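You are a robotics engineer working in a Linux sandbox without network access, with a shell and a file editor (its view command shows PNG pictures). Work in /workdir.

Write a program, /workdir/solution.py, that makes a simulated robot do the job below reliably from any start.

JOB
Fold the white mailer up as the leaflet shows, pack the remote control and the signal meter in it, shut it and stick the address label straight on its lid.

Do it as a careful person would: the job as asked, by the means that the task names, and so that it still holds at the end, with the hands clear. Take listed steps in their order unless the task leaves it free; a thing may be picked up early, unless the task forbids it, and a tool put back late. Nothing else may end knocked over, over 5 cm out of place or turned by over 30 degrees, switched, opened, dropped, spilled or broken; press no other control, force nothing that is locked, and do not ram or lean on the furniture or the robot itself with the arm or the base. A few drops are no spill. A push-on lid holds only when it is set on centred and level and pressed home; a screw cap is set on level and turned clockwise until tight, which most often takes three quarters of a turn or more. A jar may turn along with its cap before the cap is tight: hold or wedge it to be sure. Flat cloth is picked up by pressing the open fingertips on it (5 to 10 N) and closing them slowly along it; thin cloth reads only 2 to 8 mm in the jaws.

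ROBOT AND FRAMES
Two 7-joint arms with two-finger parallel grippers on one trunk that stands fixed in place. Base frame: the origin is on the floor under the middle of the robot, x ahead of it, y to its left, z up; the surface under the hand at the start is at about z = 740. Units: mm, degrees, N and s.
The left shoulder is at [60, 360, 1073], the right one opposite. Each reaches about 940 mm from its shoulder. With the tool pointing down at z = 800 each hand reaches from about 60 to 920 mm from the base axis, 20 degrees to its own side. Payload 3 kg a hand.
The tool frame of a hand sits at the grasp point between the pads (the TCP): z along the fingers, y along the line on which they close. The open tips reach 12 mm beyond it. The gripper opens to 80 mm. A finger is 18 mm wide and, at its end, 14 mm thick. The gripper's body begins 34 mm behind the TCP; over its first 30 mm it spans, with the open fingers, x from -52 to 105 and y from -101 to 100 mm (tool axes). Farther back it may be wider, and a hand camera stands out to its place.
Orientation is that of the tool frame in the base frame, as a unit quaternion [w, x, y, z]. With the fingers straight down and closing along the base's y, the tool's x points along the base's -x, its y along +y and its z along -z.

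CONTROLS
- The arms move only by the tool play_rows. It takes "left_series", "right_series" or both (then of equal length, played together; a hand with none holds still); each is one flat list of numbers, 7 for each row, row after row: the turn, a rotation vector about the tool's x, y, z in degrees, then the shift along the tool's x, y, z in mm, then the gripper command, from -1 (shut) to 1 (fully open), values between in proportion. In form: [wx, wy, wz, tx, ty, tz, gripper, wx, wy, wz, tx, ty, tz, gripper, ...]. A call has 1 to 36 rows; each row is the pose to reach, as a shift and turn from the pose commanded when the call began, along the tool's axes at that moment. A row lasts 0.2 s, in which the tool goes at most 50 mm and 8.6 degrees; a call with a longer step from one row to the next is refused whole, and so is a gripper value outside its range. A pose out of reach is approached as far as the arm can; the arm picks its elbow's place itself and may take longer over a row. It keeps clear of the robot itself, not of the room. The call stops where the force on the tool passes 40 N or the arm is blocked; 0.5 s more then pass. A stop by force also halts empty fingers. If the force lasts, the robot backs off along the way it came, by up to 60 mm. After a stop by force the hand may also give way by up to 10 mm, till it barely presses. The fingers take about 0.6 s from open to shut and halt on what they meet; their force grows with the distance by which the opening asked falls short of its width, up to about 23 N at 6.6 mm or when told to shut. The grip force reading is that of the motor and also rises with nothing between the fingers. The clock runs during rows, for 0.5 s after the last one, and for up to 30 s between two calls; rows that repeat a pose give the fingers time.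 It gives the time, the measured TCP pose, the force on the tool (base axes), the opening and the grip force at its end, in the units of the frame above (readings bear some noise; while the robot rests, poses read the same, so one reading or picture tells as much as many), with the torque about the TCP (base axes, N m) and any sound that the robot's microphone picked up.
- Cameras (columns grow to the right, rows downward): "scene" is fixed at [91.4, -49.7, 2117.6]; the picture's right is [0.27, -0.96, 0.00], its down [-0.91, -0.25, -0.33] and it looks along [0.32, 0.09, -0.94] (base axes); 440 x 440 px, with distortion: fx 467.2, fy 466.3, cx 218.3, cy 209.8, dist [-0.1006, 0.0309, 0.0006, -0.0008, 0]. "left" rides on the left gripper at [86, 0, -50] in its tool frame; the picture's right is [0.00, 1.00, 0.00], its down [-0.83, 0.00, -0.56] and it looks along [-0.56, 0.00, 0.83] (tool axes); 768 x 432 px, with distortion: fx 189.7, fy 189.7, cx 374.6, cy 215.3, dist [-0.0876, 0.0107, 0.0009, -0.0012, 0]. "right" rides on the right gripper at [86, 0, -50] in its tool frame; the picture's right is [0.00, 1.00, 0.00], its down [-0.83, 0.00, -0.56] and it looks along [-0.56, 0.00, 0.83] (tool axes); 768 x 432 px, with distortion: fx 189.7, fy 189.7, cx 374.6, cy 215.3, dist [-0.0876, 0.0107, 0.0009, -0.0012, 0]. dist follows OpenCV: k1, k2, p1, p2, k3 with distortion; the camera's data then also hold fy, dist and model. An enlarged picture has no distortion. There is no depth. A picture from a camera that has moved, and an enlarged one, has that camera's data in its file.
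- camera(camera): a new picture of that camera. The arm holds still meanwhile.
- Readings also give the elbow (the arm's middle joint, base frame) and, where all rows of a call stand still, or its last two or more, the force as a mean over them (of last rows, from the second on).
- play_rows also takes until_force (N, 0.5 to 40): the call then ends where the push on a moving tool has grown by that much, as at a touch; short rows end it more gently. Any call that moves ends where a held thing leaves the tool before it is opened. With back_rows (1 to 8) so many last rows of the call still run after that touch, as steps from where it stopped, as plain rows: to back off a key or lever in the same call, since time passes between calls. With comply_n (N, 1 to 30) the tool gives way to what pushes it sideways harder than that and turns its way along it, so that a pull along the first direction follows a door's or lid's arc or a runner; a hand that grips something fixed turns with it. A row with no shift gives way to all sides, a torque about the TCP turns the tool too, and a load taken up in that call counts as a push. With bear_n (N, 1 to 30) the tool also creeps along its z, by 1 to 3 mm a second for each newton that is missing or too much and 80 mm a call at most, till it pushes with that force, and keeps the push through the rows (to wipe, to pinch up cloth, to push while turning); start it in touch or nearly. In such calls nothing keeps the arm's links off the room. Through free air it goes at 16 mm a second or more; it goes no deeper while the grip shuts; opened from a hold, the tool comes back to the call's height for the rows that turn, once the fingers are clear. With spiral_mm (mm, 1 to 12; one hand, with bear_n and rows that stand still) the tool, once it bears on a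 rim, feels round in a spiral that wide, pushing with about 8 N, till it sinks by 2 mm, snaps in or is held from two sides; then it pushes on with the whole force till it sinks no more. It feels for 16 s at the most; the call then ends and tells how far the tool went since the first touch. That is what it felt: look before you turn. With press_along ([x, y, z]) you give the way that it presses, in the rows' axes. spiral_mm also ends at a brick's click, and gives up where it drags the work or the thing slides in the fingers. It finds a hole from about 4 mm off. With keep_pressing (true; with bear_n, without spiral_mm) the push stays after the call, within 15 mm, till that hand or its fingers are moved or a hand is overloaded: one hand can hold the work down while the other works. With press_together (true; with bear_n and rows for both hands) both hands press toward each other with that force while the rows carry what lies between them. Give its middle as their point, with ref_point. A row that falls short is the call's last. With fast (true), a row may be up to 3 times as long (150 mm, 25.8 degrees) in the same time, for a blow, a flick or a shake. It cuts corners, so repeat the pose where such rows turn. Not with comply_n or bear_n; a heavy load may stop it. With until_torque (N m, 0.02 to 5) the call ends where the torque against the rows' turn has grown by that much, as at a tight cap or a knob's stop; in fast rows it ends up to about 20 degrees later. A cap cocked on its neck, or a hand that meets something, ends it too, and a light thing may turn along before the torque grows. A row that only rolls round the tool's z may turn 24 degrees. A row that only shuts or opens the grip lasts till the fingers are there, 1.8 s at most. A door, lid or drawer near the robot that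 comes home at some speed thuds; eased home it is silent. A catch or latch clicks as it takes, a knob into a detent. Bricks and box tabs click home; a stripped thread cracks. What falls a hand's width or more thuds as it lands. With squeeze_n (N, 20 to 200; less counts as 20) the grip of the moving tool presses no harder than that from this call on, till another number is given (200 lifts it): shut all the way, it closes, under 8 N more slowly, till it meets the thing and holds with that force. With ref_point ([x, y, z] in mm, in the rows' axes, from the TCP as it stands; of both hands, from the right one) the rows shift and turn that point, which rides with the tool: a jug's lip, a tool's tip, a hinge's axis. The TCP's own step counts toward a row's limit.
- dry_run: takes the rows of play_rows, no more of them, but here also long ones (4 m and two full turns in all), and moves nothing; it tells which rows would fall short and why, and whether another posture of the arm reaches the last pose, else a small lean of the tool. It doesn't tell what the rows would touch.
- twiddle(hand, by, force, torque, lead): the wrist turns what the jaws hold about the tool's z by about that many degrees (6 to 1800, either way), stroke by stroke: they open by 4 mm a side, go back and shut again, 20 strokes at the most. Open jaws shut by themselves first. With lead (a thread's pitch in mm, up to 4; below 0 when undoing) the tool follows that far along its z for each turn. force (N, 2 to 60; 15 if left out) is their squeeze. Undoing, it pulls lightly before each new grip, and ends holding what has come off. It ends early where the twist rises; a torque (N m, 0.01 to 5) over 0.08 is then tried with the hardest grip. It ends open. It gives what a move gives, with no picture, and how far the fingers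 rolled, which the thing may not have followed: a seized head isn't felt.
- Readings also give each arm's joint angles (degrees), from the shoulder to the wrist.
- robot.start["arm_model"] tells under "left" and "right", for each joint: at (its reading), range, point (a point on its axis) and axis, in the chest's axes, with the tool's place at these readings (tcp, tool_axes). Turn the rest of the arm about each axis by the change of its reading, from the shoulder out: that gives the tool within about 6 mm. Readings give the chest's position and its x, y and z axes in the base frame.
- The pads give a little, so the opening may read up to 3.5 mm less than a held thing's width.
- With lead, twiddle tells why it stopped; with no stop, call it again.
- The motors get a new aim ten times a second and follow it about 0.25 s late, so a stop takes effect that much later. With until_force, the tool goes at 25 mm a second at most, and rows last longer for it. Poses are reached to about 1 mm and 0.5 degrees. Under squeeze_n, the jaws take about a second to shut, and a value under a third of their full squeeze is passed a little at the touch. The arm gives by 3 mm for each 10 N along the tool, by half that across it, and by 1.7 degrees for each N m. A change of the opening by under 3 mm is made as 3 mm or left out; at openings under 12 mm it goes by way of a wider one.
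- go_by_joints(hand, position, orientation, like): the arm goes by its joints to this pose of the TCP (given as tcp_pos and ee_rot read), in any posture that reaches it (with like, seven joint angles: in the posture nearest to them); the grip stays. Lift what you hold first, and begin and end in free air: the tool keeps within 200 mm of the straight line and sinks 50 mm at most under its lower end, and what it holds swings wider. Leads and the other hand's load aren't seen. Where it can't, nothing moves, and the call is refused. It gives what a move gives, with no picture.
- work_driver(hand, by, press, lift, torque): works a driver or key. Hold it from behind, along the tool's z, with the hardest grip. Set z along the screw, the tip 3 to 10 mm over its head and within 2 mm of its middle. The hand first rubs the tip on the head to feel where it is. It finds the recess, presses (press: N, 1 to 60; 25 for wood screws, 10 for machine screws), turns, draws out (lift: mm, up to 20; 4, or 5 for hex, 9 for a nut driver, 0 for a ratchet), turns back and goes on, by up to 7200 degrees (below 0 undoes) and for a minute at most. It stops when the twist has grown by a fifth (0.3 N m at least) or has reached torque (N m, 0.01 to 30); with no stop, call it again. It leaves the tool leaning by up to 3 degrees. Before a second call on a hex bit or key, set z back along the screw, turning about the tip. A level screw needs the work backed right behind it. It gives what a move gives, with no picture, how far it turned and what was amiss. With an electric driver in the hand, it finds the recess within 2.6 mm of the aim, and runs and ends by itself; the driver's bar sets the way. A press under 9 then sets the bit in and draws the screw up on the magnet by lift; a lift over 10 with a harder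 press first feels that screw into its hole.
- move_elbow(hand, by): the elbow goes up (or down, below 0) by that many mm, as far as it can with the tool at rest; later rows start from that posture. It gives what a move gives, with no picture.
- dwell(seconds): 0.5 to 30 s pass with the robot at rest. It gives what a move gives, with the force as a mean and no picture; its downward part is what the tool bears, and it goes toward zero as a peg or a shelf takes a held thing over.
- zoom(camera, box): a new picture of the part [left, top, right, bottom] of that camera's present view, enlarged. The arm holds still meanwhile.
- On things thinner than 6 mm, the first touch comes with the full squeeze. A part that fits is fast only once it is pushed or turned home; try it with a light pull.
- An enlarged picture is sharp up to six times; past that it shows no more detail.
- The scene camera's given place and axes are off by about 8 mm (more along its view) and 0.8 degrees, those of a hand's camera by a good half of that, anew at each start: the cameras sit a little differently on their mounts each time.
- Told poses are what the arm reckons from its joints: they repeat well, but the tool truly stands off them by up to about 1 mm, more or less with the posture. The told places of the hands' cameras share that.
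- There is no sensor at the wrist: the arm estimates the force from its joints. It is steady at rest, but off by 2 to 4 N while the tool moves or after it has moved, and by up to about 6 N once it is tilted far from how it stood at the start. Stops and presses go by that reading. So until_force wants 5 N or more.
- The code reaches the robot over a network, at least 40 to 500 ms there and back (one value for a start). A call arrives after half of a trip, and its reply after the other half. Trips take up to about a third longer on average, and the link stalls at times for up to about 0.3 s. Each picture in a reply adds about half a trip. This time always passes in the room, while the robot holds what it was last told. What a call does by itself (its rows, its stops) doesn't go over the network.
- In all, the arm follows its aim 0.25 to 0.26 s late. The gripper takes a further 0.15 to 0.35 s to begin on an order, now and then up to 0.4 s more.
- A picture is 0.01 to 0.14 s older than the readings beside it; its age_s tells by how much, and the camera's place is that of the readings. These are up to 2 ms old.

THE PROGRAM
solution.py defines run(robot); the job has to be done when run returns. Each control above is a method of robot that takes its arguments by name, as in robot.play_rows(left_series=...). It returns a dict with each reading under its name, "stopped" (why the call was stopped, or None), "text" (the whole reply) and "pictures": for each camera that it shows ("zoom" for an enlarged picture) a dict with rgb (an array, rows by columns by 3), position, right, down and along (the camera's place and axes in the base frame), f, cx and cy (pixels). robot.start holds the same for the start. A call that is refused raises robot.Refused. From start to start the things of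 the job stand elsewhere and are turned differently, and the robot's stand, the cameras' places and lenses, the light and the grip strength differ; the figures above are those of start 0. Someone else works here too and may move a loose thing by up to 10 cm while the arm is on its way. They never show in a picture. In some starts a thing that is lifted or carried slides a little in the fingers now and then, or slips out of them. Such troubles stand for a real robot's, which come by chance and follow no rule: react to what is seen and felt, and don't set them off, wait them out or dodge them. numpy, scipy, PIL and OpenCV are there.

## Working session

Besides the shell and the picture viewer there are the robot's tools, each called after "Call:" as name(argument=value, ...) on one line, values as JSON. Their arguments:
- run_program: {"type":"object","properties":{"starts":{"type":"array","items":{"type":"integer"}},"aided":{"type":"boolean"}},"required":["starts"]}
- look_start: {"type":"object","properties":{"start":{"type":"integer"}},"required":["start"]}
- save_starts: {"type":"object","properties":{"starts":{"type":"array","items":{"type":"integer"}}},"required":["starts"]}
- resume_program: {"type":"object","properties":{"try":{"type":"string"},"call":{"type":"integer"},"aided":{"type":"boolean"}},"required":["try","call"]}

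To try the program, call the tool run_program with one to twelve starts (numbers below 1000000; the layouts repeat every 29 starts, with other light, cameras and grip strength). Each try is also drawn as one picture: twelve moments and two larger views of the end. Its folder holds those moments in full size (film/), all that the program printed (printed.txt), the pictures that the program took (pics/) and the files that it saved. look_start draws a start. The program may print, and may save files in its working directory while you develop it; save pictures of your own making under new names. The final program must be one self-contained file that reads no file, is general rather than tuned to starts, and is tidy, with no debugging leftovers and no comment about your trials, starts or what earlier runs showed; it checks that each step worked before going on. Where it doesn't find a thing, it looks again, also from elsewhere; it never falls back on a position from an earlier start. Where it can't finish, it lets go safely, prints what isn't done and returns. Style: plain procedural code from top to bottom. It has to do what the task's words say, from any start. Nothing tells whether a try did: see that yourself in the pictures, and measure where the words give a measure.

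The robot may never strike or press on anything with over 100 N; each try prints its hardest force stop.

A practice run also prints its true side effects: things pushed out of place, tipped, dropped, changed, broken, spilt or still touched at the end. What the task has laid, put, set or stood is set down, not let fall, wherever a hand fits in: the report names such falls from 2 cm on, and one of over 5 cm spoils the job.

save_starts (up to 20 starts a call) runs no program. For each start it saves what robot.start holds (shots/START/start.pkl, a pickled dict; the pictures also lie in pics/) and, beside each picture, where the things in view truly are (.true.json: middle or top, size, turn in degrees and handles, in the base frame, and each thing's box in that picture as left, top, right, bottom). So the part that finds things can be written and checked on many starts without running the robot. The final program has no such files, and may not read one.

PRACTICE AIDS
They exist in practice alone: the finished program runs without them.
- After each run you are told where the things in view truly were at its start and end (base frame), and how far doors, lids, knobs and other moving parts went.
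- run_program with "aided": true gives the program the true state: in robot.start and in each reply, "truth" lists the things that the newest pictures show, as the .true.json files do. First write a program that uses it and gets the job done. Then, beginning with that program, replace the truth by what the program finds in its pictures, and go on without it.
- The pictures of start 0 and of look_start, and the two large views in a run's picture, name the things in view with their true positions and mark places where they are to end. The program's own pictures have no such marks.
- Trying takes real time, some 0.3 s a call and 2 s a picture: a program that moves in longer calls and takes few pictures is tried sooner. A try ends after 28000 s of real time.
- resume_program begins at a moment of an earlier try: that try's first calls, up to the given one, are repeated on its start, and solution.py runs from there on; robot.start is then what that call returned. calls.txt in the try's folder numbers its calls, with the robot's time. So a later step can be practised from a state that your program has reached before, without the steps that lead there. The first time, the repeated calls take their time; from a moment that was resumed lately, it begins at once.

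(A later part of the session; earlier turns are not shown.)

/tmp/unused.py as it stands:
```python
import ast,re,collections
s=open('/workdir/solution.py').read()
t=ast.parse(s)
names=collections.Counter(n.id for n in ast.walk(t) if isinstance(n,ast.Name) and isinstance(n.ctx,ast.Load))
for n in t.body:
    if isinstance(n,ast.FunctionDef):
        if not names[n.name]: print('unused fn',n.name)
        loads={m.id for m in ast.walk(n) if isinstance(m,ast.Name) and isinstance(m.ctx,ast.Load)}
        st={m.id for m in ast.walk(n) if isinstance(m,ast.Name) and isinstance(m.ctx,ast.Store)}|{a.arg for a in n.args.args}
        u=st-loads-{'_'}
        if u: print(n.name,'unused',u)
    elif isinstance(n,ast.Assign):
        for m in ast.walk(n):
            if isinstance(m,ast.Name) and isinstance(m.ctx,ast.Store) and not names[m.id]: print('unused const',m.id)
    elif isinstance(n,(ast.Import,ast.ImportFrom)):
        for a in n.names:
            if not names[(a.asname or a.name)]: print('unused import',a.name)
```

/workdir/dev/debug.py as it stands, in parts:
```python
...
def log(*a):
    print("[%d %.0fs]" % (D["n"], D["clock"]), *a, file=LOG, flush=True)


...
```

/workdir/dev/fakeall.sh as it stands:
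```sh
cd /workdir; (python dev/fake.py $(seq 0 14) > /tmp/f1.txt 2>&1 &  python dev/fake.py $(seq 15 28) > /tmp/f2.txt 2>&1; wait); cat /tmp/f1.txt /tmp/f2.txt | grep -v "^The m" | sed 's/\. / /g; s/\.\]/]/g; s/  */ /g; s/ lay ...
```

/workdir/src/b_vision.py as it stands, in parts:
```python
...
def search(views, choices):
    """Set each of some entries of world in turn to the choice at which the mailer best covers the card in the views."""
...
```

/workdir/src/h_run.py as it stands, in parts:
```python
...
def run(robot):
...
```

```bash
cd /workdir && sed -n 120,300p src/a_core.py; dev/L 126_start160 "^\[291 " "^\[305 " 200 | head; dev/L 126_start160 "step 12" "step 13" 200 | head -30;  dev/L 126_start161 "step 12" "step 13" 200 | head -30
```

```text
    """A position moved away from the shoulder, where the elbow cannot bend far enough for an upright hand."""
    wrist = position - 210 * axes[:, 2] - SHOULDER[hand]
    distance = np.linalg.norm(wrist[:2])
    short = 88 + np.sqrt(max(0, 210 ** 2 - wrist[2] ** 2)) - distance
    return position + np.append(wrist[:2] / distance, 0) * max(0, short) * (axes[2, 2] < -0.9)


def rows_along(hand, way, mm, degrees):
    position, axes, _ = arm[hand]
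    rows = []
    for goal, goal_axes, opening in way:
        swing = Rotation.from_matrix(axes.T @ goal_axes).as_rotvec(degrees=True)
        count = int(max(1, np.ceil(np.linalg.norm(goal - position) / mm), np.ceil(np.linalg.norm(swing) / degrees)))
        for part in np.arange(1, count + 1) / count:
            turned = axes @ turn(swing, part)
            rows.append((off_shoulder(hand, position + (goal - position) * part, turned), turned, opening))
        position, axes = goal, goal_axes
    return rows


def move(ways, mm=40, degrees=8, slack=12, **options):
    """Play one list of poses (position, axes, opening) for each hand, at most mm and degrees a row."""
    rows = {hand: rows_along(hand, way, mm, degrees) for hand, way in ways.items()}
    count, arm["busy"] = max(map(len, rows.values())), next(iter(ways))
    for first in range(0, count, 36):
        batch = {hand: [mine[min(k, len(mine) - 1)] for k in range(first, min(first + 36, count))]
                 for hand, mine in rows.items()}
        series = {}
        for hand, mine in batch.items():
            start, start_axes, _ = arm[hand]
            series[hand + "_series"] = [float(number) for position, axes, opening in mine for number in (
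                *Rotation.from_matrix(start_axes.T @ axes).as_rotvec(degrees=True),
                *((position - start) @ start_axes), np.clip(opening / 40 - 1, -1, 1))]
        reply = arm["reply"] = arm["robot"].play_rows(**series, **options)
        arm["clicks"] += "click" in str(reply.get("heard"))
        stop = reply["stopped"]
        for hand, mine in batch.items():
            astray = stop or "bear_n" in options or f"{hand} hand out of reach" in reply["text"]
            arm[hand] = (*measured(hand), mine[-1][2]) if astray else mine[-1]
        if stop and ("left the tool" in stop or "until_force" in options):
            return False
        if stop:
            raise Trouble("a move was stopped: " + stop)
        for hand in batch:
            if np.linalg.norm(measured(hand)[0] - arm[hand][0]) > slack:
                raise Trouble(f"the {hand} hand fell short of its aim")
    return True


def go(hand, *way, **options):
    return move({hand: way}, **options)


def persist(hand, *way, **options):
    """Follow a short way, and finish it slowly where a jolt of the card stops the move."""
    try:
        go(hand, *way, **options)
    except Trouble:
        go(hand, *way[-1:] * 3, **{**options, "mm": 1.2})


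def shifted(hand, by=(0, 0, 0), opening=None):
    position, axes, asked = arm[hand]
    return position + by, axes, asked if opening is None else opening


def jaws(hand, opening, rows=4, **options):
    go(hand, *[shifted(hand, opening=opening)] * rows, **options)
    return width(hand)


def wait(seconds):
    arm["reply"] = arm["robot"].dwell(seconds=seconds)


def edge_on(ways, newtons):
    """Go slowly from pose to pose till the push on the hands has grown by some newtons. Tells at which pose."""
    free = {hand: force(hand) for hand in ways}
    for step, poses in enumerate(zip(*ways.values())):
        move({hand: [pose] for hand, pose in zip(ways, poses)}, mm=2.5, slack=25)
        if np.mean([np.linalg.norm(force(hand) - free[hand]) for hand in ways]) > newtons:
            break
    return step


def feel_table(poses):
    """Set fingertips gently on the table, where their poses would just touch it. Tells how high each one met it."""
    def raised(heights):
        return {hand: [(position + (0, 0, heights[hand]), *rest)] for hand, (position, *rest) in poses.items()}

    for z, mm in ((40, 30), (6, 11)):
        move(raised(dict.fromkeys(poses, z)), mm=mm)
    move(raised(dict.fromkeys(poses, -2)), mm=1.2, until_force=30)
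    met = {hand: measured(hand)[0][2] - pose[0][2] for hand, pose in poses.items()}
    if max(met.values()) > 4.5:
        raise Trouble("a finger came down on something")
    move(raised({hand: z + 3 for hand, z in met.items()}))
    return met


def bear(hand, newtons, by=(0, 0, 0), rows=6):
    """Press straight down and keep the push while the other hand works."""
    down = [float(number) for number in -arm[hand][1][2]]
    go(hand, *[shifted(hand, by)] * rows, bear_n=newtons, keep_pressing=True, press_along=down)


def lift_off(hand, by=20):
    pose = shifted(hand, (0, 0, by))
    go(hand, pose, pose, mm=15, slack=99)
    arm[hand] = (*measured(hand), pose[2])


def natural_joints(hand, position, axes):
    bearing = SIDE[hand] * np.degrees(np.arctan2(*(position - SHOULDER[hand])[1::-1]))
    camera = wrap(SIDE[hand] * np.degrees(np.arctan2(axes[1, 0], axes[0, 0])) + 90) + 90
    return [bearing, -10, 0, 145, 0, 40, bearing - camera]


def forward(hand, joints):
    """The pose of the tool, and a point on each joint's axis and its direction, at some joint angles."""
    start = arm["robot"].start
    model = start["arm_model"][hand]
    axes, origin = np.array(start["chest axes"]).T, np.array(start["chest position"], float)
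    pivots, directions = [], []
    for pivot, direction, angle in zip(model["point"], model["axis"], joints - np.array(model["at"])):
        pivots.append(origin + axes @ pivot)
        directions.append(axes @ direction)
        axes = axes @ turn(direction, angle)
        origin = pivots[-1] - axes @ pivot
    return origin + axes @ model["tcp"], axes @ np.array(model["tool_axes"]).T, np.array(pivots), np.array(directions)


def by_joints(hand, position, axes, like=None):
    """Tells whether the robot found a way."""
    x, y, z, w = Rotation.from_matrix(axes).as_quat().tolist()
    posture = {} if like is None else {"like": [float(angle) for angle in like]}
    try:
        arm["reply"] = arm["robot"].go_by_joints(hand=hand, position=position.tolist(), orientation=[w, x, y, z],
                                                 **posture)
    except arm["robot"].Refused:
        return False
    if arm["reply"]["stopped"]:
        arm[hand] = (*measured(hand), arm[hand][2])
        raise Trouble("a move was stopped: " + arm["reply"]["stopped"])
    arm[hand] = (position, axes, arm[hand][2])
    return True


def travel(hand, pose, joints=None):
    """Go through free air into the given posture or one with the elbow up: at once, in stages or by way of another."""
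    position, axes = off_shoulder(hand, *pose[:2]), pose[1]
    like = natural_joints(hand, position, axes) if joints is None else joints
    for _ in range(2):
        if by_joints(hand, position, axes, like):
            return
        for stage in np.linspace(arm["reply"][hand + "_joint angles"], like, 6)[1:-1]:
            spot, turned = forward(hand, stage)[:2]
            by_joints(hand, np.append(spot[:2], max(spot[2], TABLE + 280)), turned, stage)
        if by_joints(hand, position, axes, like):
            return
        if not by_joints(hand, position, axes):
            raise Trouble(f"the {hand} arm found no way")
[291] == fit_box cpu 0.4 [444.1 31.7 -89.5] share 0.95 box err uv[-0.7 0.1] yaw 0.5 (age 0) front=92 tuck=71/67 lw=93/91 lfe=-15 rw=94/91 rfe=-14/-15
[295] raise_back_wall:1305 | l [-150.1 -14.7 43.2] F[-1 0.2 2.3] w80.0 q[90 41 -65 157 -51 -29 90] 
[296] hold_down:1209 | l [-47.2 -14.6 43.6] F[-1.5 0.7 1.4] w80.0 q[89 32 -52 149 -44 -10 91] 
[297] hold_down:1209 | l [-48.5 -14.7 11.5] F[-0.7 -0.4 2.1] w80.0 q[87 39 -49 147 -41 -16 92] front=83
[298] hold_down:1209 | l [-47.5 -14.4 6.8] F[-0.4 -2 1.6] w80.0 q[87 40 -49 147 -41 -17 92] STOP row 3 (left hand): passed its limit at 40 N 
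[298] TROUBLE a move was stopped: stopped in row 3 (left hand): the force on the tool passed its limit at 40 N (the readings are from after the stop); the commanded pose is now the measured one achiev
[299] lift_off:228 | l [-47.4 -14.9 189.5] F[-0.5 0.5 1.4] w80.0 q[101 -14 -65 150 -63 29 90] 
[300] lift_off:228 | r [84.7 133.2 188.3] F[-0.5 -0.9 -0.7] w35.9 q[31 18 0 115 -1 46 31] 
[588] #### step 12 shutting the lid
[592] tuck_in:1646 | l [-0.1 8.1 221.5] F[0.6 -0.1 2.7] w80.0 q[38 1 3 132 -8 52 46] | r [-0.1 175.3 123.7] F[1.1 -0.1 -1.5] w79.6 q[83 13 -60 148 90 51 -143] 
[593] tuck_in:1647 | l [0.4 -51.7 105.5] F[-0.4 0.1 3] w80.0 q[29 8 4 148 10 22 24] lid=52 box@[-0.8 -1.8 1]-0 remote@[-1.8 3.2 11]-179 meter@[3.2 4.2 27]-0
[594] tuck_in:1649 | r [-0.2 75.1 29.4] F[1.9 -0.6 0] w79.6 q[78 36 -43 135 113 57 -146] meter@[3.2 3.2 27]-0
[595] tuck_in:1650 | r [-0.2 58.4 29.5] F[1.8 0.4 0.1] w79.6 q[79 37 -42 134 114 56 -145] 
[596] tuck_in:1651 | l [-0 -31.2 83.2] F[-1.5 -1.9 5.6] w28.9 q[4 16 22 144 92 36 -61] lid=66 tuck=116 remote@[-2.8 5.2 11]-179 meter@[2.2 5.2 27]-0
[597] tuck_in:1654 | l [0.1 -44.3 60.4] F[-1.8 -1.1 5.4] w35.0 q[46 17 -11 143 4 22 32] STOP row 30 (left hand): passed its limit at 40 N lid=92 tuck=88
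[597] TROUBLE a move was stopped: stopped in row 30 (left hand): the force on the tool passed its limit at 40 N (the readings are from after the stop); the commanded pose is now the measured one achie
[598] lift_off:228 | l [-0.1 -43.4 187.1] F[-1 -1.3 1.3] w35.1 q[47 -2 -13 142 -4 41 37] 
[599] lift_off:228 | r [0.1 59.1 192] F[1.2 -0.2 -1.9] w79.6 q[89 6 -52 140 86 38 -125] 
[604] == fit_box cpu 1.0 [444.7 61.7 180.3] share 0.84 box err uv[0.3 -1.7] yaw 0.3 (age 0) front=92/89 back=90/91 lid=90/92 tuck=90/88 lw=93/91 lfe=90/89 lbe=90/90 lo=90/90 lt=90/94 li=90/86 rw=93 rf
[604] #### step 13 laying the label on the lid
[467] #### step 12 shutting the lid
[471] tuck_in:1646 | l [-0.3 175.2 123.3] F[2.3 -1 1.8] w79.6 q[61 11 -50 147 81 52 -145] | r [-0 8.5 221] F[-1.3 0.3 -1] w80.1 q[42 11 2 119 -7 56 48] 
[472] tuck_in:1647 | r [-0.1 -51.4 105.6] F[0.8 2.3 1] w80.1 q[32 15 6 136 6 26 31] lid=50 box@[-0.1 -3.3 1]1 remote@[-1.1 0.7 11]-179 meter@[2.9 -0.3 27]1
[473] tuck_in:1649 | l [-0.5 75.2 28.9] F[1.1 -0.2 0] w79.6 q[63 32 -37 136 105 56 -151] lid=48 box@[0.9 -6.3 1]-0 remote@[-0.1 -1.3 11]-179 meter@[3.9 -2.3 27]1
[474] tuck_in:1650 | l [0.1 57.9 28.9] F[2.1 0.2 1.2] w79.6 q[64 33 -36 135 106 55 -150] 
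[475] tuck_in:1651 | r [0.5 -30 86.9] F[0.3 -0.4 9.5] w47.3 q[-11 28 44 134 86 23 -56] tuck=120 box@[0.9 -12.3 1]1 remote@[-0.1 -6.3 11]-179 meter@[3.9 -6.3 27]1
[476] tuck_in:1654 | r [3.3 -38.8 84.7] F[-0.5 1.8 9.3] w76.7 q[43 19 -4 134 9 25 30] STOP row 26 (right hand): passed its limit at 46 N front=91 back=88 lid=88 tuck=40 box@[2.9 -7.3 21]1t22 remote@[2
[476] TROUBLE a move was stopped: stopped in row 26 (right hand): the force on the tool passed its limit at 46 N (the readings are from after the stop); the commanded pose is now the measured one achi
[477] let_go:1863 | r [2.5 -40.9 80.6] F[1.7 1.5 1.6] w79.8 q[44 20 -5 133 8 25 31] back=90 lid=68 tuck=55 box@[2.9 -3.3 1]1 remote@[3 3.7 11]-178 meter@[6 15.7 27]-1
[478] lift_off:228 | r [2.6 -38.9 183.6] F[-0.3 1.4 -0.9] w79.8 q[45 7 -7 132 4 39 35] lid=28 tuck=61
[479] lift_off:228 | l [0.4 60.5 189.6] F[2.4 -0.5 1.8] w79.6 q[68 2 -41 143 78 40 -126] 
[484] == fit_box cpu 1.0 [472.5 3.9 1.1] share 0.83 box err uv[-0.5 -0] yaw 0.1 (age 0) front=93/91 back=90/90 lid=29/28 tuck=61/61 lw=92/89 lfe=90 lbe=90 lo=90 lt=90/94 li=90 rw=92/90 rfe=90/90 rbe=9
[488] tuck_in:1646 | l [0.1 175.1 123.6] F[3 -1 2.1] w79.6 q[49 9 -37 147 80 50 -144] | r [-0.2 -17.2 216.3] F[-0.1 0.3 -0.7] w79.8 q[41 8 1 123 -8 54 46] 
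[489] tuck_in:1647 | r [-0 -51.8 105.3] F[1.2 -0.1 0.9] w79.8 q[32 15 4 136 6 26 30] lid=53
[490] tuck_in:1649 | l [-0.3 75.2 29.2] F[2.2 -1.5 1.3] w79.6 q[53 29 -26 136 103 50 -152] 
[491] tuck_in:1650 | l [0.2 58.2 29.5] F[2.4 -0.7 -0.1] w79.6 q[54 30 -25 134 104 49 -151] 
[492] tuck_in:1651 | r [0.4 -31.2 83.6] F[2.6 -1.7 0.1] w28.6 q[-9 27 41 134 84 24 -54] lid=66 tuck=115
[493] tuck_in:1654 | r [-0 -43.9 59.5] F[-5.3 -6.7 15.5] w33.8 q[47 23 -8 131 3 27 35] front=89 lid=92 tuck=88 box@[0.4 -2 1]-0 remote@[-0.4 5.1 11]-179 meter@[3.8 17 27]-2
[494] dwel tuck_in:1656 | l [0.1 58.3 29.7] F[1.9 -0.4 0.7] w79.6 q[54 30 -25 134 104 49 -151] | r [-0 -43.9 59.5] F[-5 -6.6 15.1] w33.8 q[47 23 -8 131 3 27 35] 
[495] tuck_in:1657 | r [-0.7 -40.2 199.7] F[2 0.6 -1] w35.1 q[47 5 -9 131 1 43 36] 
[496] tuck_in:1658 | l [-0.8 175.3 122.5] F[2.3 -1.1 0.6] w79.6 q[48 9 -36 147 80 49 -144] 
[502] == fit_box cpu 0.9 [472.7 0.1 1] share 0.78 box err uv[-0.3 -1.9] yaw 0.0 (age 0) front=98/89 back=90/91 lid=90/92 tuck=103/88 lw=92 lfe=90 lbe=90 lo=90 lt=90/94 li=90 rw=92/90 rfe=90/89 rbe=90/
[502] #### step 13 laying the label on the lid
```

```bash
cd /workdir && grep -n "def swing_lid" -B22 -A70 src/f_pack.py; grep -h "TROUBLE" runs/1[0-2]*_start*/log.txt | grep -o "tuck_in:[0-9]*" | sort | uniq -c
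```

```text
139-    jaws(hand, SIZES[name][1] + 7)
140-    go(hand, shifted(hand, (0, 0, 110)), mm=15)
141-
142-
143-def lies_inside(name):
144-    """Whether the remote's black or the meter's yellow shows over the floor of the box."""
145-    red, green, blue = np.hstack([tones_over(hand, (-64, 64), (-30, 40), 19) for hand in HANDS])
146-    return np.mean(red < 0.5 if name == "remote" else green > 1.1 * blue) > 0.03
147-
148-
149-# ---------------------------------------------------------------- the lid
150-
151-def on_lid(swing, radius, tuck=0, further=0, above=1.5):
152-    """(v, z) by the outside of the lid, or further on by the tuck flap. The swing is 0 laid back and 180 shut."""
153-    return (52.5, 60.5) + radius * unit(swing) + further * unit(swing + tuck) + above * unit(swing + tuck - 90)
154-
155-
156-def fence(azimuth, distance, z=36):
157-    """Open fingers that lean in on the front or the back wall."""
158-    return at(*(distance + 3) * unit(azimuth), z, leaning(azimuth, 45), 80, (-6, 0, 9))
159-
160-
161:def swing_lid(front, back):
162-    """Take the lid far over from behind, so that it stays about upright, while the other hand steadies the box."""
163-    pusher, holder = leaning(90, 55), leaning(270, 28)
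164-
165-    def behind(swing, gap=0):
166-        clear = 3 + gap + 14 * max(0, unit(35 - swing)[1])
167-        return at(0, *on_lid(swing, 86, above=1.5 + clear), pusher, 50, (np.interp(swing, (115, 135), (-6, 6)), 0, 9))
168-
169-    start = np.clip(world["back"] + world["lid"], 0, 90)
170-    first = behind(start, 5)
171-    away = first[0] - 45 * pusher[:, 2] + (0, 0, -15)
172-    bring_hands({back: (away + (0, 0, 170), *first[1:]), front: at(0, -100, 220, holder, 60)})
173-    move({back: [(away, *first[1:])], front: [at(0, -100, 120, holder, 60), at(0, -51.5, 80, holder, 60)]}, mm=20)
174-    go(front, at(0, -51.5, 59, holder, 60), mm=2.5)
175-    bear(front, 18)
176-    if tip(front)[2] < 53:
177-        raise Trouble("the fingers missed the front wall")
178-    go(back, first, *[behind(swing) for swing in np.linspace(start, 100, 26)], mm=10)
179-    wait(3)
180-    lift_off(front, 10)
181-    go(front, at(0, -85, 68, holder, 80), fence(270, 75), mm=15)
182-    go(front, fence(270, 53.3), mm=6)
183-    go(back, *[behind(swing) for swing in np.linspace(100, 127, 8)], mm=10)
184-    wait(2)
185-    go(front, fence(270, 120, 45), mm=15)
186-    go(back, *[behind(swing) for swing in np.linspace(127, 150, 7)], mm=10)
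187-    wait(4)
188-    go(back, *[behind(swing) for swing in np.linspace(150, 70, 14)], at(0, 140, 190, pusher, 50), mm=20)
189-    world["lid"] = 10.0
190-
191-
192-def tuck_in(front, back):
193-    """Astride lid and tuck flap, fold the flap in and press the lid home; the other hand backs the box."""
194-    camera = mirrored(front, 180)
195-
196-    def pushing(swing, roll, opening, radius=80, up=0):
197-        axes = tool(camera, roll, 90)
198-        return at(0, *(on_lid(swing, radius) + (0, up)), axes, opening,
199-                  (0, np.sign(along_box(axes[:, 1])[1]) * opening / 2, 12))
200-
201-    def squeezing(swing, tuck):
202-        lid, flap = on_lid(swing, 80), on_lid(swing, 99.6, tuck, 27)
203-        roll = np.degrees(np.arctan2(*(lid - flap)[::-1]))
204-        return at(0, *(lid + flap) / 2, tool(camera, roll, 90), np.linalg.norm(lid - flap))
205-
206-    start = min(world["back"] + world["lid"] - 8, 136)
207-    bring_hands({back: fence(90, 170, 230), front: at(0, 0, 240, tool(camera), 80)})
208-    move({front: [pushing(start, -8, 80, 85, 70)], back: [fence(90, 170, 130)]})
209-    go(front, *[pushing(swing, np.interp(swing, (90, 144), (-8, 5)), 80, np.interp(swing, (90, 144), (85, 80)))
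210-                for swing in np.linspace(start, 144, 16)], mm=9, degrees=5)
211-    go(back, fence(90, 110, 45), fence(90, 70))
212-    go(back, fence(90, 53.3), mm=6)
213-    go(front, *[squeezing(144, tuck) for tuck in np.linspace(min(72, world["tuck"]), 114, 11)],
214-       *[squeezing(144, 114)] * 4, *[squeezing(swing, 114) for swing in np.linspace(144, 157, 8)], mm=6, degrees=5)
215-    roll = np.degrees(np.arcsin(along_box(arm[front][1][:, 2])[1]))
216-    go(front, *[pushing(swing, np.interp(swing, (157, 178), (roll, -3)), np.interp(swing, (157, 166), (28, 34)))
217-                for swing in np.linspace(157, 187, 30)], mm=6, degrees=5, slack=20)
218-    wait(2)
219-    go(front, pushing(170, -3, 34), at(0, -40, 200, tool(camera), 34), mm=10)
220-    go(back, fence(90, 70), fence(90, 170, 130))
      2 tuck_in:1654
```

```bash
cd /workdir && cat > /tmp/ts.py <<'EOF'
import re,glob,subprocess
for d in sorted(glob.glob('runs/1[0-9][0-9]_start*'))+sorted(glob.glob('runs/9[0-9]_start*')):
    try: t=open(d+'/log.txt').read()
    except: continue
    if 'step 12' not in t: continue
    out=subprocess.run(['dev/L',d[5:],'step 12','step 13','400'],capture_output=True,text=True).stdout
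    ls=[l for l in out.split('\n') if 'tuck_in' in l and 'TROUBLE' not in l]
    r=[]
    for l in ls[1:7]:
        m=re.search(r'box@\[([^\]]*)\](\S*)',l)
        r.append((m.group(1).split()[1]+('/'+m.group(2) if 't' in m.group(2) else '')) if m else '.')
    print(d[5:],len(ls),r,'STOP' in out)
EOF
python /tmp/ts.py
```

```text
100_start0 9 ['.', '-2.4', '.', '-0.4', '-2.4', '.'] False
100_start12 9 ['-0.2', '-3.2', '.', '0.8', '-1.2', '.'] False
100_start2 9 ['-1.4', '.', '.', '0.6', '-1.4', '.'] False
100_start22 9 ['-3', '.', '-5', '-1', '.', '.'] True
100_start23 9 ['-2.1', '.', '.', '-0.1', '-2.1', '.'] False
100_start3 9 ['-1.2', '.', '-3.2', '0.8', '-1.2', '.'] False
100_start4 9 ['.', '-2.1', '.', '0.9', '-1.1', '.'] False
100_start5 9 ['.', '-2.4', '.', '0.6', '-1.4', '.'] False
100_start7 9 ['-1.9', '-3.9', '.', '1.1', '-1.9', '.'] False
100_start8 9 ['-1.7', '-3.7', '.', '0.3', '-1.7', '.'] False
102_start16 9 ['-1.8', '.', '.', '0.2', '-1.8', '.'] False
102_start17 9 ['-3', '-5', '.', '1', '-2', '.'] False
102_start18 9 ['-1.3', '-3.3', '.', '-0.3', '-2.3', '.'] False
102_start19 9 ['-3.6', '.', '.', '-0.6', '.', '.'] False
102_start21 9 ['-1.7', '-3.7', '.', '0.3', '-1.7', '.'] False
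102_start4 9 ['-2.6', '.', '.', '0.4', '-2.6', '.'] False
104_start18 9 ['-1.5', '.', '.', '0.5', '-2.5', '.'] False
104_start24 9 ['-1.8', '-3.8', '.', '0.2', '.', '.'] False
104_start27 9 ['-1.5', '.', '.', '0.5', '.', '.'] True
104_start59 9 ['-3.6', '.', '.', '0.4', '-1.6', '.'] False
104_start64 9 ['-1.4', '.', '.', '.', '-3.4', '.'] False
104_start7 9 ['-2.5', '-4.5', '.', '0.5', '.', '.'] False
104_start73 9 ['-2', '-4', '.', '1', '-2', '.'] False
104_start78 9 ['-1.7', '.', '.', '0.3', '-1.7', '.'] False
107_start103 9 ['-3.1', '.', '-5.1', '-0.1', '.', '.'] True
107_start7 9 ['-1.9', '.', '.', '0.1', '.', '.'] False
107_start71 9 ['-1.1', '.', '.', '.', '.', '.'] False
107_start78 9 ['-2.7', '.', '.', '-0.7', '.', '.'] False
107_start86 9 ['-1.2', '-3.2', '.', '-0.2', '-2.2', '.'] False
107_start90 9 ['-2', '.', '.', '0', '-2', '.'] False
108_start118 9 ['-0.3', '.', '-2.3', '1.7', '-1.3', '.'] False
108_start121 9 ['.', '-2.6', '.', '0.4', '-1.7', '.'] False
108_start125 9 ['-1.9', '.', '-3.9', '0.1', '-1.9', '.'] False
108_start126 9 ['.', '.', '.', '.', '-1.4', '.'] False
108_start130 9 ['.', '-2.7', '.', '-0.7', '.', '.'] False
108_start95 9 ['-2.9', '.', '.', '0.1', '-2.9', '.'] False
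108_start99 9 ['-0.8', '-2.8', '.', '0.2', '-1.8', '.'] False
109_start116 9 ['-1.3', '-3.3', '.', '0.7', '.', '.'] False
109_start120 9 ['-2.5', '.', '.', '0.5', '-3.5', '.'] False
109_start127 9 ['-1.8', '.', '.', '0.2', '-1.8', '.'] False
109_start133 9 ['-1.8', '-3.8', '.', '1.2', '-1.8', '.'] False
109_start135 9 ['.', '-3.4', '.', '0.6', '.', '.'] False
109_start137 9 ['.', '-2.1', '.', '-0.1', '-3.1', '.'] False
109_start138 9 ['.', '-2.4', '.', '0.6', '-1.4', '.'] False
109_start139 9 ['-2.8', '-4.8', '.', '-9.8', '-6.8', '.'] False
109_start7 9 ['-2.1', '-4.1', '.', '-0.1', '.', '.'] False
109_start71 9 ['.', '.', '-1.6', '0.4', '.', '.'] True
121_start162 9 ['-2.6', '.', '.', '0.4', '-1.6', '.'] False
121_start163 9 ['-1.4', '.', '.', '0.6', '-2.4', '.'] False
121_start164 9 ['.', '-2', '.', '1', '-1', '.'] False
121_start165 9 ['-1.7', '.', '.', '0.3', '.', '.'] False
121_start167 9 ['-1.8', '-3.8', '.', '1.2', '-1.8', '.'] False
121_start168 9 ['-2.3', '.', '.', '-0.3', '-2.3', '.'] False
121_start169 9 ['-2.5', '.', '.', '-0.5', '.', '.'] False
126_start160 6 ['-1.8', '.', '.', '.', '.'] True
126_start161 15 ['-3.3', '-6.3', '.', '-12.3', '-7.3/1t22', '.'] True
126_start165 9 ['-1.5', '.', '.', '0.5', '.', '.'] False
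126_start166 9 ['-1.6', '.', '-3.6', '2.4', '0.4', '.'] False
```

```bash
cd /workdir && bash dev/fakeall.sh 2>&1 | tail -8 | cut -c1-200; python mk.py final && python /tmp/unused.py; awk 'length>120' solution.py; cmp solution.py /tmp/final_126.py && wc -l solution.py; grep -n "truth\|open(\|import " solution.py
```

```text
11 t=972 [470 184 -100] [470 80 -100] ROLLl=[ 470 80 -100] right (36, 0, -1)=2 [518 168 0] right (45, 0, 1)=2 press_label:arms=6
1956 solution.py
6:import cv2
7:import numpy as np
8:from scipy.spatial.transform import Rotation
```

Call:
run_program(starts=[189,190,191,192,193,194,195,196,197,198])

```text
start 189: the program ran to its end; ended at 1232 s after 590 calls; force stops 0; side effects: none; picture: runs/127_start189/film.png
truly, at the start (base frame, mm): white mailer middle [451.0, 2.0, 741.0], turned 169.0 degrees; remote control middle [366.0, 236.0, 748.0], turned 131.0 degrees; white mailer inside top [451.0, -2.0, 743.0], turned 169.0 degrees; signal meter middle [552.0, 160.0, 748.0], turned -10.0 degrees; address label middle [441.0, -396.0, 815.0], turned -114.0 degrees; white mailer left lid wing middle [526.0, -175.0, 741.0], turned to 0.0 degrees (shut 90.0, open 0.0); white mailer lid middle [422.0, -156.0, 741.0], turned to -0.0 degrees (shut 90.0, open 0.0); white mailer tuck flap middle [408.0, -230.0, 741.0], turned to -0.0 degrees (shut 90.0, open 0.0); white mailer left back ear middle [550.0, -97.0, 741.0], turned to 0.0 degrees (shut 90.0, open 0.0); white mailer back wall middle [436.0, -78.0, 741.0], turned to -0.0 degrees (shut 90.0, open 0.0); white mailer right lid wing middle [318.0, -136.0, 741.0], turned to 0.0 degrees (shut 90.0, open 0.0); label feeder middle [479.0, -413.0, 777.0], turned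 -114.0 degrees; white mailer left outer wall middle [575.0, -21.0, 741.0], turned to -0.0 degrees (shut 90.0, open 0.0); white mailer left wall top middle [607.0, -27.0, 741.0], turned to -0.0 degrees (shut 90.0, open 0.0); white mailer right back ear middle [324.0, -55.0, 741.0], turned to 0.0 degrees (shut 90.0, open 0.0); white mailer left inner wall middle [638.0, -33.0, 741.0], turned to -0.0 degrees (shut 90.0, open 0.0)
truly, at the end (base frame, mm): white mailer middle [444.0, 50.0, 741.0], turned 179.0 degrees; signal meter middle [446.0, 47.0, 767.0], turned 180.0 degrees; address label middle [423.0, 52.0, 800.0], turned 179.0 degrees; white mailer lid middle [444.0, 50.0, 798.0], turned to 91.5 degrees (shut 90.0, open 0.0); white mailer back wall middle [444.0, -1.0, 771.0], turned to 91.1 degrees (shut 90.0, open 0.0); white mailer left wall top middle [537.0, 49.0, 800.0], turned to 93.8 degrees (shut 90.0, open 0.0); white mailer front wall middle [445.0, 102.0, 771.0], turned to 89.3 degrees (shut 90.0, open 0.0); white mailer tuck flap middle [445.0, 99.0, 770.0], turned to 88.1 degrees (shut 90.0, open 0.0); white mailer left lid wing middle [529.0, 48.0, 777.0], turned to 90.1 degrees (shut 90.0, open 0.0); white mailer left inner wall middle [533.0, 49.0, 771.0], turned to 85.5 degrees (shut 90.0, open 0.0); white mailer left outer wall middle [540.0, 49.0, 771.0], turned to 89.5 degrees (shut 90.0, open 0.0); white mailer right wall top middle [352.0, 51.0, 800.0], turned to 93.4 degrees (shut 90.0, open 0.0); white mailer right lid wing middle [360.0, 50.0, 777.0], turned to 89.3 degrees (shut 90.0, open 0.0); white mailer right inner wall middle [355.0, 51.0, 771.0], turned to 85.8 degrees (shut 90.0, open 0.0); white mailer right outer wall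 middle [348.0, 51.0, 771.0], turned to 89.5 degrees (shut 90.0, open 0.0); label feeder middle [479.0, -413.0, 777.0], turned -114.0 degrees
truly, parts that move: white mailer left lid wing turns from 90 (shut) to 0 (open) degrees: 0 at the start, 0 to 152.1 on the way, 90.1 at the end; white mailer lid turns from 90 (shut) to 0 (open) degrees: -0 at the start, -140 to 91.5 on the way, 91.5 at the end; white mailer tuck flap turns from 90 (shut) to 0 (open) degrees: -0 at the start, -0 to 116.1 on the way, 88.1 at the end; white mailer left back ear turns from 90 (shut) to 0 (open) degrees: 0 at the start, -51 to 147.5 on the way, 89.5 at the end; white mailer back wall turns from 90 (shut) to 0 (open) degrees: -0 at the start, -0 to 152.7 on the way, 91.1 at the end; white mailer right lid wing turns from 90 (shut) to 0 (open) degrees: 0 at the start, 0 to 151.4 on the way, 89.3 at the end; white mailer left outer wall turns from 90 (shut) to 0 (open) degrees: -0 at the start, -0 to 90.4 on the way, 89.5 at the end; white mailer left wall top turns from 90 (shut) to 0 (open) degrees: -0 at the start, -0.4 to 98.2 on the way, 93.8 at the end
The mailer is folded, packed, shut and labelled.

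start 190: the program ran to its end; ended at 1016 s after 508 calls; force stops 0; side effects: none; picture: runs/127_start190/film.png
truly, at the start (base frame, mm): white mailer middle [436.0, -111.0, 741.0], turned -92.0 degrees; remote control middle [578.0, 228.0, 748.0], turned 97.0 degrees; white mailer inside top [440.0, -111.0, 743.0], turned -92.0 degrees; signal meter middle [643.0, 380.0, 748.0], turned -121.0 degrees; address label middle [692.0, -338.0, 815.0], turned -89.0 degrees; white mailer right lid wing middle [592.0, -223.0, 741.0], turned to 0.0 degrees (shut 90.0, open 0.0); white mailer right back ear middle [511.0, -229.0, 741.0], turned to 0.0 degrees (shut 90.0, open 0.0); white mailer lid middle [596.0, -117.0, 741.0], turned to -0.0 degrees (shut 90.0, open 0.0); white mailer back wall middle [517.0, -114.0, 741.0], turned to -0.0 degrees (shut 90.0, open 0.0); white mailer right outer wall middle [431.0, -236.0, 741.0], turned to -0.0 degrees (shut 90.0, open 0.0); white mailer right wall top middle [430.0, -269.0, 741.0], turned to -0.0 degrees (shut 90.0, open 0.0); white mailer right inner wall middle [429.0, -301.0, 741.0], turned to 0.0 degrees (shut 90.0, open 0.0); white mailer tuck flap middle [672.0, -120.0, 741.0], turned to -0.0 degrees (shut 90.0, open 0.0); label feeder middle [733.0, -337.0, 777.0], turned -89.0 degrees; white mailer left inner wall middle [443.0, 79.0, 741.0], turned to -0.0 degrees (shut 90.0, open 0.0); white mailer right front ear middle [352.0, -223.0, 741.0], turned to -0.0 degrees (shut 90.0, open 0.0)
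truly, at the end (base frame, mm): white mailer inside top [471.0, 8.0, 743.0], turned -1.0 degrees; signal meter middle [475.0, 8.0, 767.0], turned -5.0 degrees; address label middle [493.0, 4.0, 800.0], turned 0.0 degrees; white mailer lid middle [471.0, 5.0, 798.0], turned to 91.5 degrees (shut 90.0, open 0.0); white mailer back wall middle [472.0, 55.0, 771.0], turned to 91.1 degrees (shut 90.0, open 0.0); white mailer right wall top middle [564.0, 3.0, 800.0], turned to 92.7 degrees (shut 90.0, open 0.0); white mailer front wall middle [470.0, -47.0, 771.0], turned to 89.3 degrees (shut 90.0, open 0.0); white mailer tuck flap middle [470.0, -44.0, 770.0], turned to 88.1 degrees (shut 90.0, open 0.0); white mailer right lid wing middle [556.0, 5.0, 777.0], turned to 89.8 degrees (shut 90.0, open 0.0); white mailer right inner wall middle [560.0, 4.0, 772.0], turned to 86.6 degrees (shut 90.0, open 0.0); white mailer left wall top middle [378.0, 5.0, 800.0], turned to 93.7 degrees (shut 90.0, open 0.0); white mailer right outer wall middle [567.0, 3.0, 771.0], turned to 89.5 degrees (shut 90.0, open 0.0); white mailer left lid wing middle [386.0, 7.0, 777.0], turned to 89.6 degrees (shut 90.0, open 0.0); white mailer left front ear middle [378.0, -24.0, 770.0], turned to 89.4 degrees (shut 90.0, open 0.0); white mailer left inner wall middle [382.0, 5.0, 771.0], turned to 85.6 degrees (shut 90.0, open 0.0); white mailer left outer wall middle [375.0, 5.0, 771.0], turned to 89.5 degrees (shut 90.0, open 0.0)
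truly, parts that move: white mailer right lid wing turns from 90 (shut) to 0 (open) degrees: 0 at the start, 0 to 152.6 on the way, 89.8 at the end; white mailer right back ear turns from 90 (shut) to 0 (open) degrees: 0 at the start, -36 to 148 on the way, 89.5 at the end; white mailer lid turns from 90 (shut) to 0 (open) degrees: -0 at the start, -140 to 91.5 on the way, 91.5 at the end; white mailer back wall turns from 90 (shut) to 0 (open) degrees: -0 at the start, -0 to 148.8 on the way, 91.1 at the end; white mailer right outer wall turns from 90 (shut) to 0 (open) degrees: -0 at the start, -0 to 90.4 on the way, 89.5 at the end; white mailer right wall top turns from 90 (shut) to 0 (open) degrees: -0 at the start, -0.4 to 92.9 on the way, 92.7 at the end; white mailer right inner wall turns from 90 (shut) to 0 (open) degrees: 0 at the start, 0 to 113.2 on the way, 86.6 at the end; white mailer tuck flap turns from 90 (shut) to 0 (open) degrees: -0 at the start, -0 to 113.8 on the way, 88.1 at the end
The mailer is folded, packed, shut and labelled.

start 191: the program ran to its end; ended at 1072 s after 504 calls; force stops 0; side effects: none; picture: runs/127_start191/film.png
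truly, at the start (base frame, mm): white mailer middle [493.0, 10.0, 741.0], turned -48.0 degrees; remote control middle [548.0, 283.0, 748.0], turned 178.0 degrees; white mailer inside top [495.0, 13.0, 743.0], turned -48.0 degrees; signal meter middle [491.0, 427.0, 748.0], turned 17.0 degrees; address label middle [666.0, -408.0, 815.0], turned -82.0 degrees; white mailer right inner wall middle [621.0, -131.0, 741.0], turned to -0.0 degrees (shut 90.0, open 0.0); white mailer right wall top middle [599.0, -107.0, 741.0], turned to -0.0 degrees (shut 90.0, open 0.0); white mailer left lid wing middle [540.0, 196.0, 741.0], turned to 0.0 degrees (shut 90.0, open 0.0); white mailer right outer wall middle [577.0, -83.0, 741.0], turned to -0.0 degrees (shut 90.0, open 0.0); white mailer right front ear middle [511.0, -129.0, 741.0], turned to -0.0 degrees (shut 90.0, open 0.0); white mailer right back ear middle [629.0, -22.0, 741.0], turned to 0.0 degrees (shut 90.0, open 0.0); white mailer tuck flap middle [667.0, 169.0, 741.0], turned to -0.0 degrees (shut 90.0, open 0.0); label feeder middle [706.0, -402.0, 777.0], turned -82.0 degrees; white mailer left back ear middle [474.0, 148.0, 741.0], turned to 0.0 degrees (shut 90.0, open 0.0); white mailer lid middle [611.0, 118.0, 741.0], turned to -0.0 degrees (shut 90.0, open 0.0); white mailer front wall middle [433.0, -44.0, 741.0], turned to 0.0 degrees (shut 90.0, open 0.0)
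truly, at the end (base frame, mm): signal meter middle [474.0, 8.0, 767.0], turned 179.0 degrees; address label middle [492.0, 2.0, 800.0], turned -1.0 degrees; white mailer lid middle [469.0, 4.0, 798.0], turned to 91.5 degrees (shut 90.0, open 0.0); white mailer back wall middle [470.0, 55.0, 771.0], turned to 91.1 degrees (shut 90.0, open 0.0); white mailer front wall middle [469.0, -48.0, 771.0], turned to 89.3 degrees (shut 90.0, open 0.0); white mailer right wall top middle [562.0, 2.0, 800.0], turned to 92.2 degrees (shut 90.0, open 0.0); white mailer tuck flap middle [469.0, -45.0, 770.0], turned to 88.1 degrees (shut 90.0, open 0.0); white mailer right front ear middle [562.0, -27.0, 770.0], turned to 89.4 degrees (shut 90.0, open 0.0); white mailer right lid wing middle [554.0, 4.0, 777.0], turned to 89.7 degrees (shut 90.0, open 0.0); white mailer right inner wall middle [558.0, 2.0, 772.0], turned to 87.1 degrees (shut 90.0, open 0.0); white mailer left wall top middle [377.0, 5.0, 800.0], turned to 93.6 degrees (shut 90.0, open 0.0); white mailer right outer wall middle [565.0, 2.0, 771.0], turned to 89.5 degrees (shut 90.0, open 0.0); white mailer left lid wing middle [385.0, 6.0, 777.0], turned to 91.2 degrees (shut 90.0, open 0.0); white mailer left front ear middle [376.0, -24.0, 770.0], turned to 89.4 degrees (shut 90.0, open 0.0); white mailer left inner wall middle [381.0, 5.0, 771.0], turned to 85.7 degrees (shut 90.0, open 0.0); white mailer left outer wall middle [373.0, 5.0, 771.0], turned to 89.5 degrees (shut 90.0, open 0.0)
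truly, parts that move: white mailer right inner wall turns from 90 (shut) to 0 (open) degrees: -0 at the start, -0 to 112.7 on the way, 87.1 at the end; white mailer right wall top turns from 90 (shut) to 0 (open) degrees: -0 at the start, -0.4 to 92.6 on the way, 92.2 at the end; white mailer left lid wing turns from 90 (shut) to 0 (open) degrees: 0 at the start, 0 to 154 on the way, 91.2 at the end; white mailer right outer wall turns from 90 (shut) to 0 (open) degrees: -0 at the start, -0 to 90.4 on the way, 89.5 at the end; white mailer right front ear turns from 90 (shut) to 0 (open) degrees: -0 at the start, -35.7 to 143.1 on the way, 89.4 at the end; white mailer right back ear turns from 90 (shut) to 0 (open) degrees: 0 at the start, -40.8 to 148.3 on the way, 89.5 at the end; white mailer tuck flap turns from 90 (shut) to 0 (open) degrees: -0 at the start, -0 to 114.3 on the way, 88.1 at the end; white mailer left back ear turns from 90 (shut) to 0 (open) degrees: 0 at the start, -40.8 to 148.1 on the way, 89.5 at the end
The mailer is folded, packed, shut and labelled.

start 192: the program ran to its end; ended at 1132 s after 574 calls; force stops 0; side effects: none; picture: runs/127_start192/film.png
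truly, at the start (base frame, mm): white mailer middle [377.0, 101.0, 741.0], turned -94.0 degrees; remote control middle [432.0, 408.0, 748.0], turned 112.0 degrees; white mailer inside top [381.0, 100.0, 743.0], turned -94.0 degrees; signal meter middle [566.0, 459.0, 748.0], turned 159.0 degrees; address label middle [545.0, -353.0, 815.0], turned -91.0 degrees; white mailer right back ear middle [450.0, -19.0, 741.0], turned to 0.0 degrees (shut 90.0, open 0.0); white mailer right lid wing middle [531.0, -15.0, 741.0], turned to 0.0 degrees (shut 90.0, open 0.0); white mailer right outer wall middle [370.0, -25.0, 741.0], turned to -0.0 degrees (shut 90.0, open 0.0); white mailer right wall top middle [367.0, -57.0, 741.0], turned to -0.0 degrees (shut 90.0, open 0.0); white mailer right inner wall middle [365.0, -89.0, 741.0], turned to -0.0 degrees (shut 90.0, open 0.0); white mailer back wall middle [458.0, 96.0, 741.0], turned to -0.0 degrees (shut 90.0, open 0.0); white mailer lid middle [538.0, 91.0, 741.0], turned to -0.0 degrees (shut 90.0, open 0.0); white mailer tuck flap middle [613.0, 86.0, 741.0], turned to -0.0 degrees (shut 90.0, open 0.0); white mailer right front ear middle [291.0, -9.0, 741.0], turned to -0.0 degrees (shut 90.0, open 0.0); white mailer left inner wall middle [389.0, 291.0, 741.0], turned to -0.0 degrees (shut 90.0, open 0.0); white mailer front wall middle [297.0, 106.0, 741.0], turned to 0.0 degrees (shut 90.0, open 0.0)
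truly, at the end (base frame, mm): white mailer middle [449.0, 13.0, 741.0], turned -1.0 degrees; white mailer inside top [449.0, 17.0, 743.0], turned -1.0 degrees; signal meter middle [448.0, 19.0, 767.0], turned 179.0 degrees; address label middle [472.0, 12.0, 800.0], turned -1.0 degrees; white mailer lid middle [449.0, 14.0, 798.0], turned to 91.5 degrees (shut 90.0, open 0.0); white mailer back wall middle [450.0, 64.0, 771.0], turned to 91.1 degrees (shut 90.0, open 0.0); white mailer front wall middle [449.0, -39.0, 771.0], turned to 89.3 degrees (shut 90.0, open 0.0); white mailer right wall top middle [542.0, 12.0, 800.0], turned to 92.7 degrees (shut 90.0, open 0.0); white mailer tuck flap middle [449.0, -36.0, 770.0], turned to 88.1 degrees (shut 90.0, open 0.0); white mailer right back ear middle [542.0, 40.0, 769.0], turned to 89.5 degrees (shut 90.0, open 0.0); white mailer right lid wing middle [534.0, 13.0, 777.0], turned to 89.6 degrees (shut 90.0, open 0.0); white mailer right inner wall middle [538.0, 12.0, 772.0], turned to 86.6 degrees (shut 90.0, open 0.0); white mailer left wall top middle [357.0, 14.0, 800.0], turned to 93.5 degrees (shut 90.0, open 0.0); white mailer right outer wall middle [545.0, 12.0, 771.0], turned to 89.5 degrees (shut 90.0, open 0.0); white mailer left lid wing middle [365.0, 16.0, 777.0], turned to 89.1 degrees (shut 90.0, open 0.0); white mailer left front ear middle [356.0, -15.0, 770.0], turned to 89.4 degrees (shut 90.0, open 0.0)
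truly, parts that move: white mailer right back ear turns from 90 (shut) to 0 (open) degrees: 0 at the start, -48.6 to 147.7 on the way, 89.5 at the end; white mailer right lid wing turns from 90 (shut) to 0 (open) degrees: 0 at the start, 0 to 152.4 on the way, 89.6 at the end; white mailer right outer wall turns from 90 (shut) to 0 (open) degrees: -0 at the start, -0.8 to 90.5 on the way, 89.5 at the end; white mailer right wall top turns from 90 (shut) to 0 (open) degrees: -0 at the start, -0.4 to 93 on the way, 92.7 at the end; white mailer right inner wall turns from 90 (shut) to 0 (open) degrees: -0 at the start, -0 to 111.8 on the way, 86.6 at the end; white mailer back wall turns from 90 (shut) to 0 (open) degrees: -0 at the start, -0 to 152 on the way, 91.1 at the end; white mailer lid turns from 90 (shut) to 0 (open) degrees: -0 at the start, -140 to 91.5 on the way, 91.5 at the end; white mailer tuck flap turns from 90 (shut) to 0 (open) degrees: -0 at the start, -0 to 114.5 on the way, 88.1 at the end
Trouble: the side wall did not roll over the ears
Trouble: the remote slipped out of the fingers
The mailer is folded, packed, shut and labelled.

start 193: the program ran to its end; ended at 1112 s after 583 calls; force stops 0; side effects: none; picture: runs/127_start193/film.png
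truly, at the start (base frame, mm): white mailer middle [450.0, -75.0, 741.0], turned -77.0 degrees; remote control middle [504.0, 194.0, 748.0], turned 137.0 degrees; white mailer inside top [454.0, -74.0, 743.0], turned -77.0 degrees; signal meter middle [346.0, 265.0, 748.0], turned 107.0 degrees; address label middle [542.0, -364.0, 815.0], turned -119.0 degrees; white mailer right wall top middle [485.0, -229.0, 741.0], turned to -0.0 degrees (shut 90.0, open 0.0); white mailer right outer wall middle [478.0, -197.0, 741.0], turned to -0.0 degrees (shut 90.0, open 0.0); white mailer right inner wall middle [492.0, -260.0, 741.0], turned to -0.0 degrees (shut 90.0, open 0.0); white mailer right back ear middle [553.0, -169.0, 741.0], turned to 0.0 degrees (shut 90.0, open 0.0); white mailer right front ear middle [398.0, -204.0, 741.0], turned to -0.0 degrees (shut 90.0, open 0.0); label feeder middle [578.0, -384.0, 777.0], turned -119.0 degrees; white mailer right lid wing middle [630.0, -143.0, 741.0], turned to 0.0 degrees (shut 90.0, open 0.0); white mailer back wall middle [530.0, -57.0, 741.0], turned to -0.0 degrees (shut 90.0, open 0.0); white mailer front wall middle [372.0, -92.0, 741.0], turned to 0.0 degrees (shut 90.0, open 0.0); white mailer lid middle [607.0, -40.0, 741.0], turned to -0.0 degrees (shut 90.0, open 0.0); white mailer left lid wing middle [584.0, 64.0, 741.0], turned to 0.0 degrees (shut 90.0, open 0.0)
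truly, at the end (base frame, mm): signal meter middle [448.0, 15.0, 767.0], turned -180.0 degrees; address label middle [472.0, 9.0, 800.0], turned 0.0 degrees; white mailer lid middle [449.0, 11.0, 798.0], turned to 91.5 degrees (shut 90.0, open 0.0); white mailer back wall middle [449.0, 61.0, 771.0], turned to 91.1 degrees (shut 90.0, open 0.0); white mailer front wall middle [448.0, -41.0, 771.0], turned to 89.3 degrees (shut 90.0, open 0.0); white mailer right wall top middle [541.0, 10.0, 800.0], turned to 92.9 degrees (shut 90.0, open 0.0); white mailer tuck flap middle [448.0, -38.0, 770.0], turned to 88.1 degrees (shut 90.0, open 0.0); white mailer right lid wing middle [533.0, 11.0, 777.0], turned to 90.0 degrees (shut 90.0, open 0.0); white mailer right inner wall middle [538.0, 10.0, 771.0], turned to 86.4 degrees (shut 90.0, open 0.0); white mailer left wall top middle [356.0, 11.0, 800.0], turned to 93.1 degrees (shut 90.0, open 0.0); white mailer right outer wall middle [545.0, 10.0, 771.0], turned to 89.5 degrees (shut 90.0, open 0.0); white mailer left front ear middle [356.0, -18.0, 770.0], turned to 89.4 degrees (shut 90.0, open 0.0); white mailer left lid wing middle [364.0, 12.0, 777.0], turned to 89.6 degrees (shut 90.0, open 0.0); white mailer left inner wall middle [360.0, 11.0, 771.0], turned to 86.2 degrees (shut 90.0, open 0.0); white mailer left outer wall middle [353.0, 11.0, 771.0], turned to 89.5 degrees (shut 90.0, open 0.0); label feeder middle [578.0, -384.0, 777.0], turned -119.0 degrees
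truly, parts that move: white mailer right wall top turns from 90 (shut) to 0 (open) degrees: -0 at the start, -0.4 to 93.2 on the way, 92.9 at the end; white mailer right outer wall turns from 90 (shut) to 0 (open) degrees: -0 at the start, -1.2 to 90.5 on the way, 89.5 at the end; white mailer right inner wall turns from 90 (shut) to 0 (open) degrees: -0 at the start, -0 to 111.3 on the way, 86.4 at the end; white mailer right back ear turns from 90 (shut) to 0 (open) degrees: 0 at the start, -49.9 to 147.4 on the way, 89.5 at the end; white mailer right front ear turns from 90 (shut) to 0 (open) degrees: -0 at the start, -32.5 to 143.6 on the way, 89.4 at the end; white mailer right lid wing turns from 90 (shut) to 0 (open) degrees: 0 at the start, 0 to 153.7 on the way, 90 at the end; white mailer back wall turns from 90 (shut) to 0 (open) degrees: -0 at the start, -0 to 153 on the way, 91.1 at the end; white mailer front wall turns from 90 (shut) to 0 (open) degrees: 0 at the start, 0 to 149.7 on the way, 89.3 at the end
The mailer is folded, packed, shut and labelled.

start 194: the program ran to its end; ended at 1456 s after 645 calls; force stops 2, the hardest at 40 N; side effects: none; picture: runs/127_start194/film.png
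truly, at the start (base frame, mm): white mailer middle [468.0, 93.0, 741.0], turned 58.0 degrees; remote control middle [536.0, 320.0, 748.0], turned -159.0 degrees; white mailer inside top [464.0, 95.0, 743.0], turned 58.0 degrees; signal meter middle [608.0, 451.0, 748.0], turned 25.0 degrees; address label middle [558.0, -246.0, 815.0], turned -54.0 degrees; label feeder middle [591.0, -222.0, 777.0], turned -54.0 degrees; white mailer left front ear middle [473.0, -46.0, 741.0], turned to -0.0 degrees (shut 90.0, open 0.0); white mailer right back ear middle [462.0, 233.0, 741.0], turned to 0.0 degrees (shut 90.0, open 0.0); white mailer right lid wing middle [389.0, 269.0, 741.0], turned to 0.0 degrees (shut 90.0, open 0.0); white mailer right inner wall middle [570.0, 254.0, 741.0], turned to -0.0 degrees (shut 90.0, open 0.0); white mailer right wall top middle [553.0, 227.0, 741.0], turned to -0.0 degrees (shut 90.0, open 0.0); white mailer right outer wall middle [535.0, 199.0, 741.0], turned to -0.0 degrees (shut 90.0, open 0.0); white mailer left wall top middle [383.0, -40.0, 741.0], turned to -0.0 degrees (shut 90.0, open 0.0); white mailer left outer wall middle [400.0, -13.0, 741.0], turned to -0.0 degrees (shut 90.0, open 0.0); white mailer left inner wall middle [366.0, -67.0, 741.0], turned to -0.0 degrees (shut 90.0, open 0.0); white mailer front wall middle [536.0, 50.0, 741.0], turned to 0.0 degrees (shut 90.0, open 0.0)
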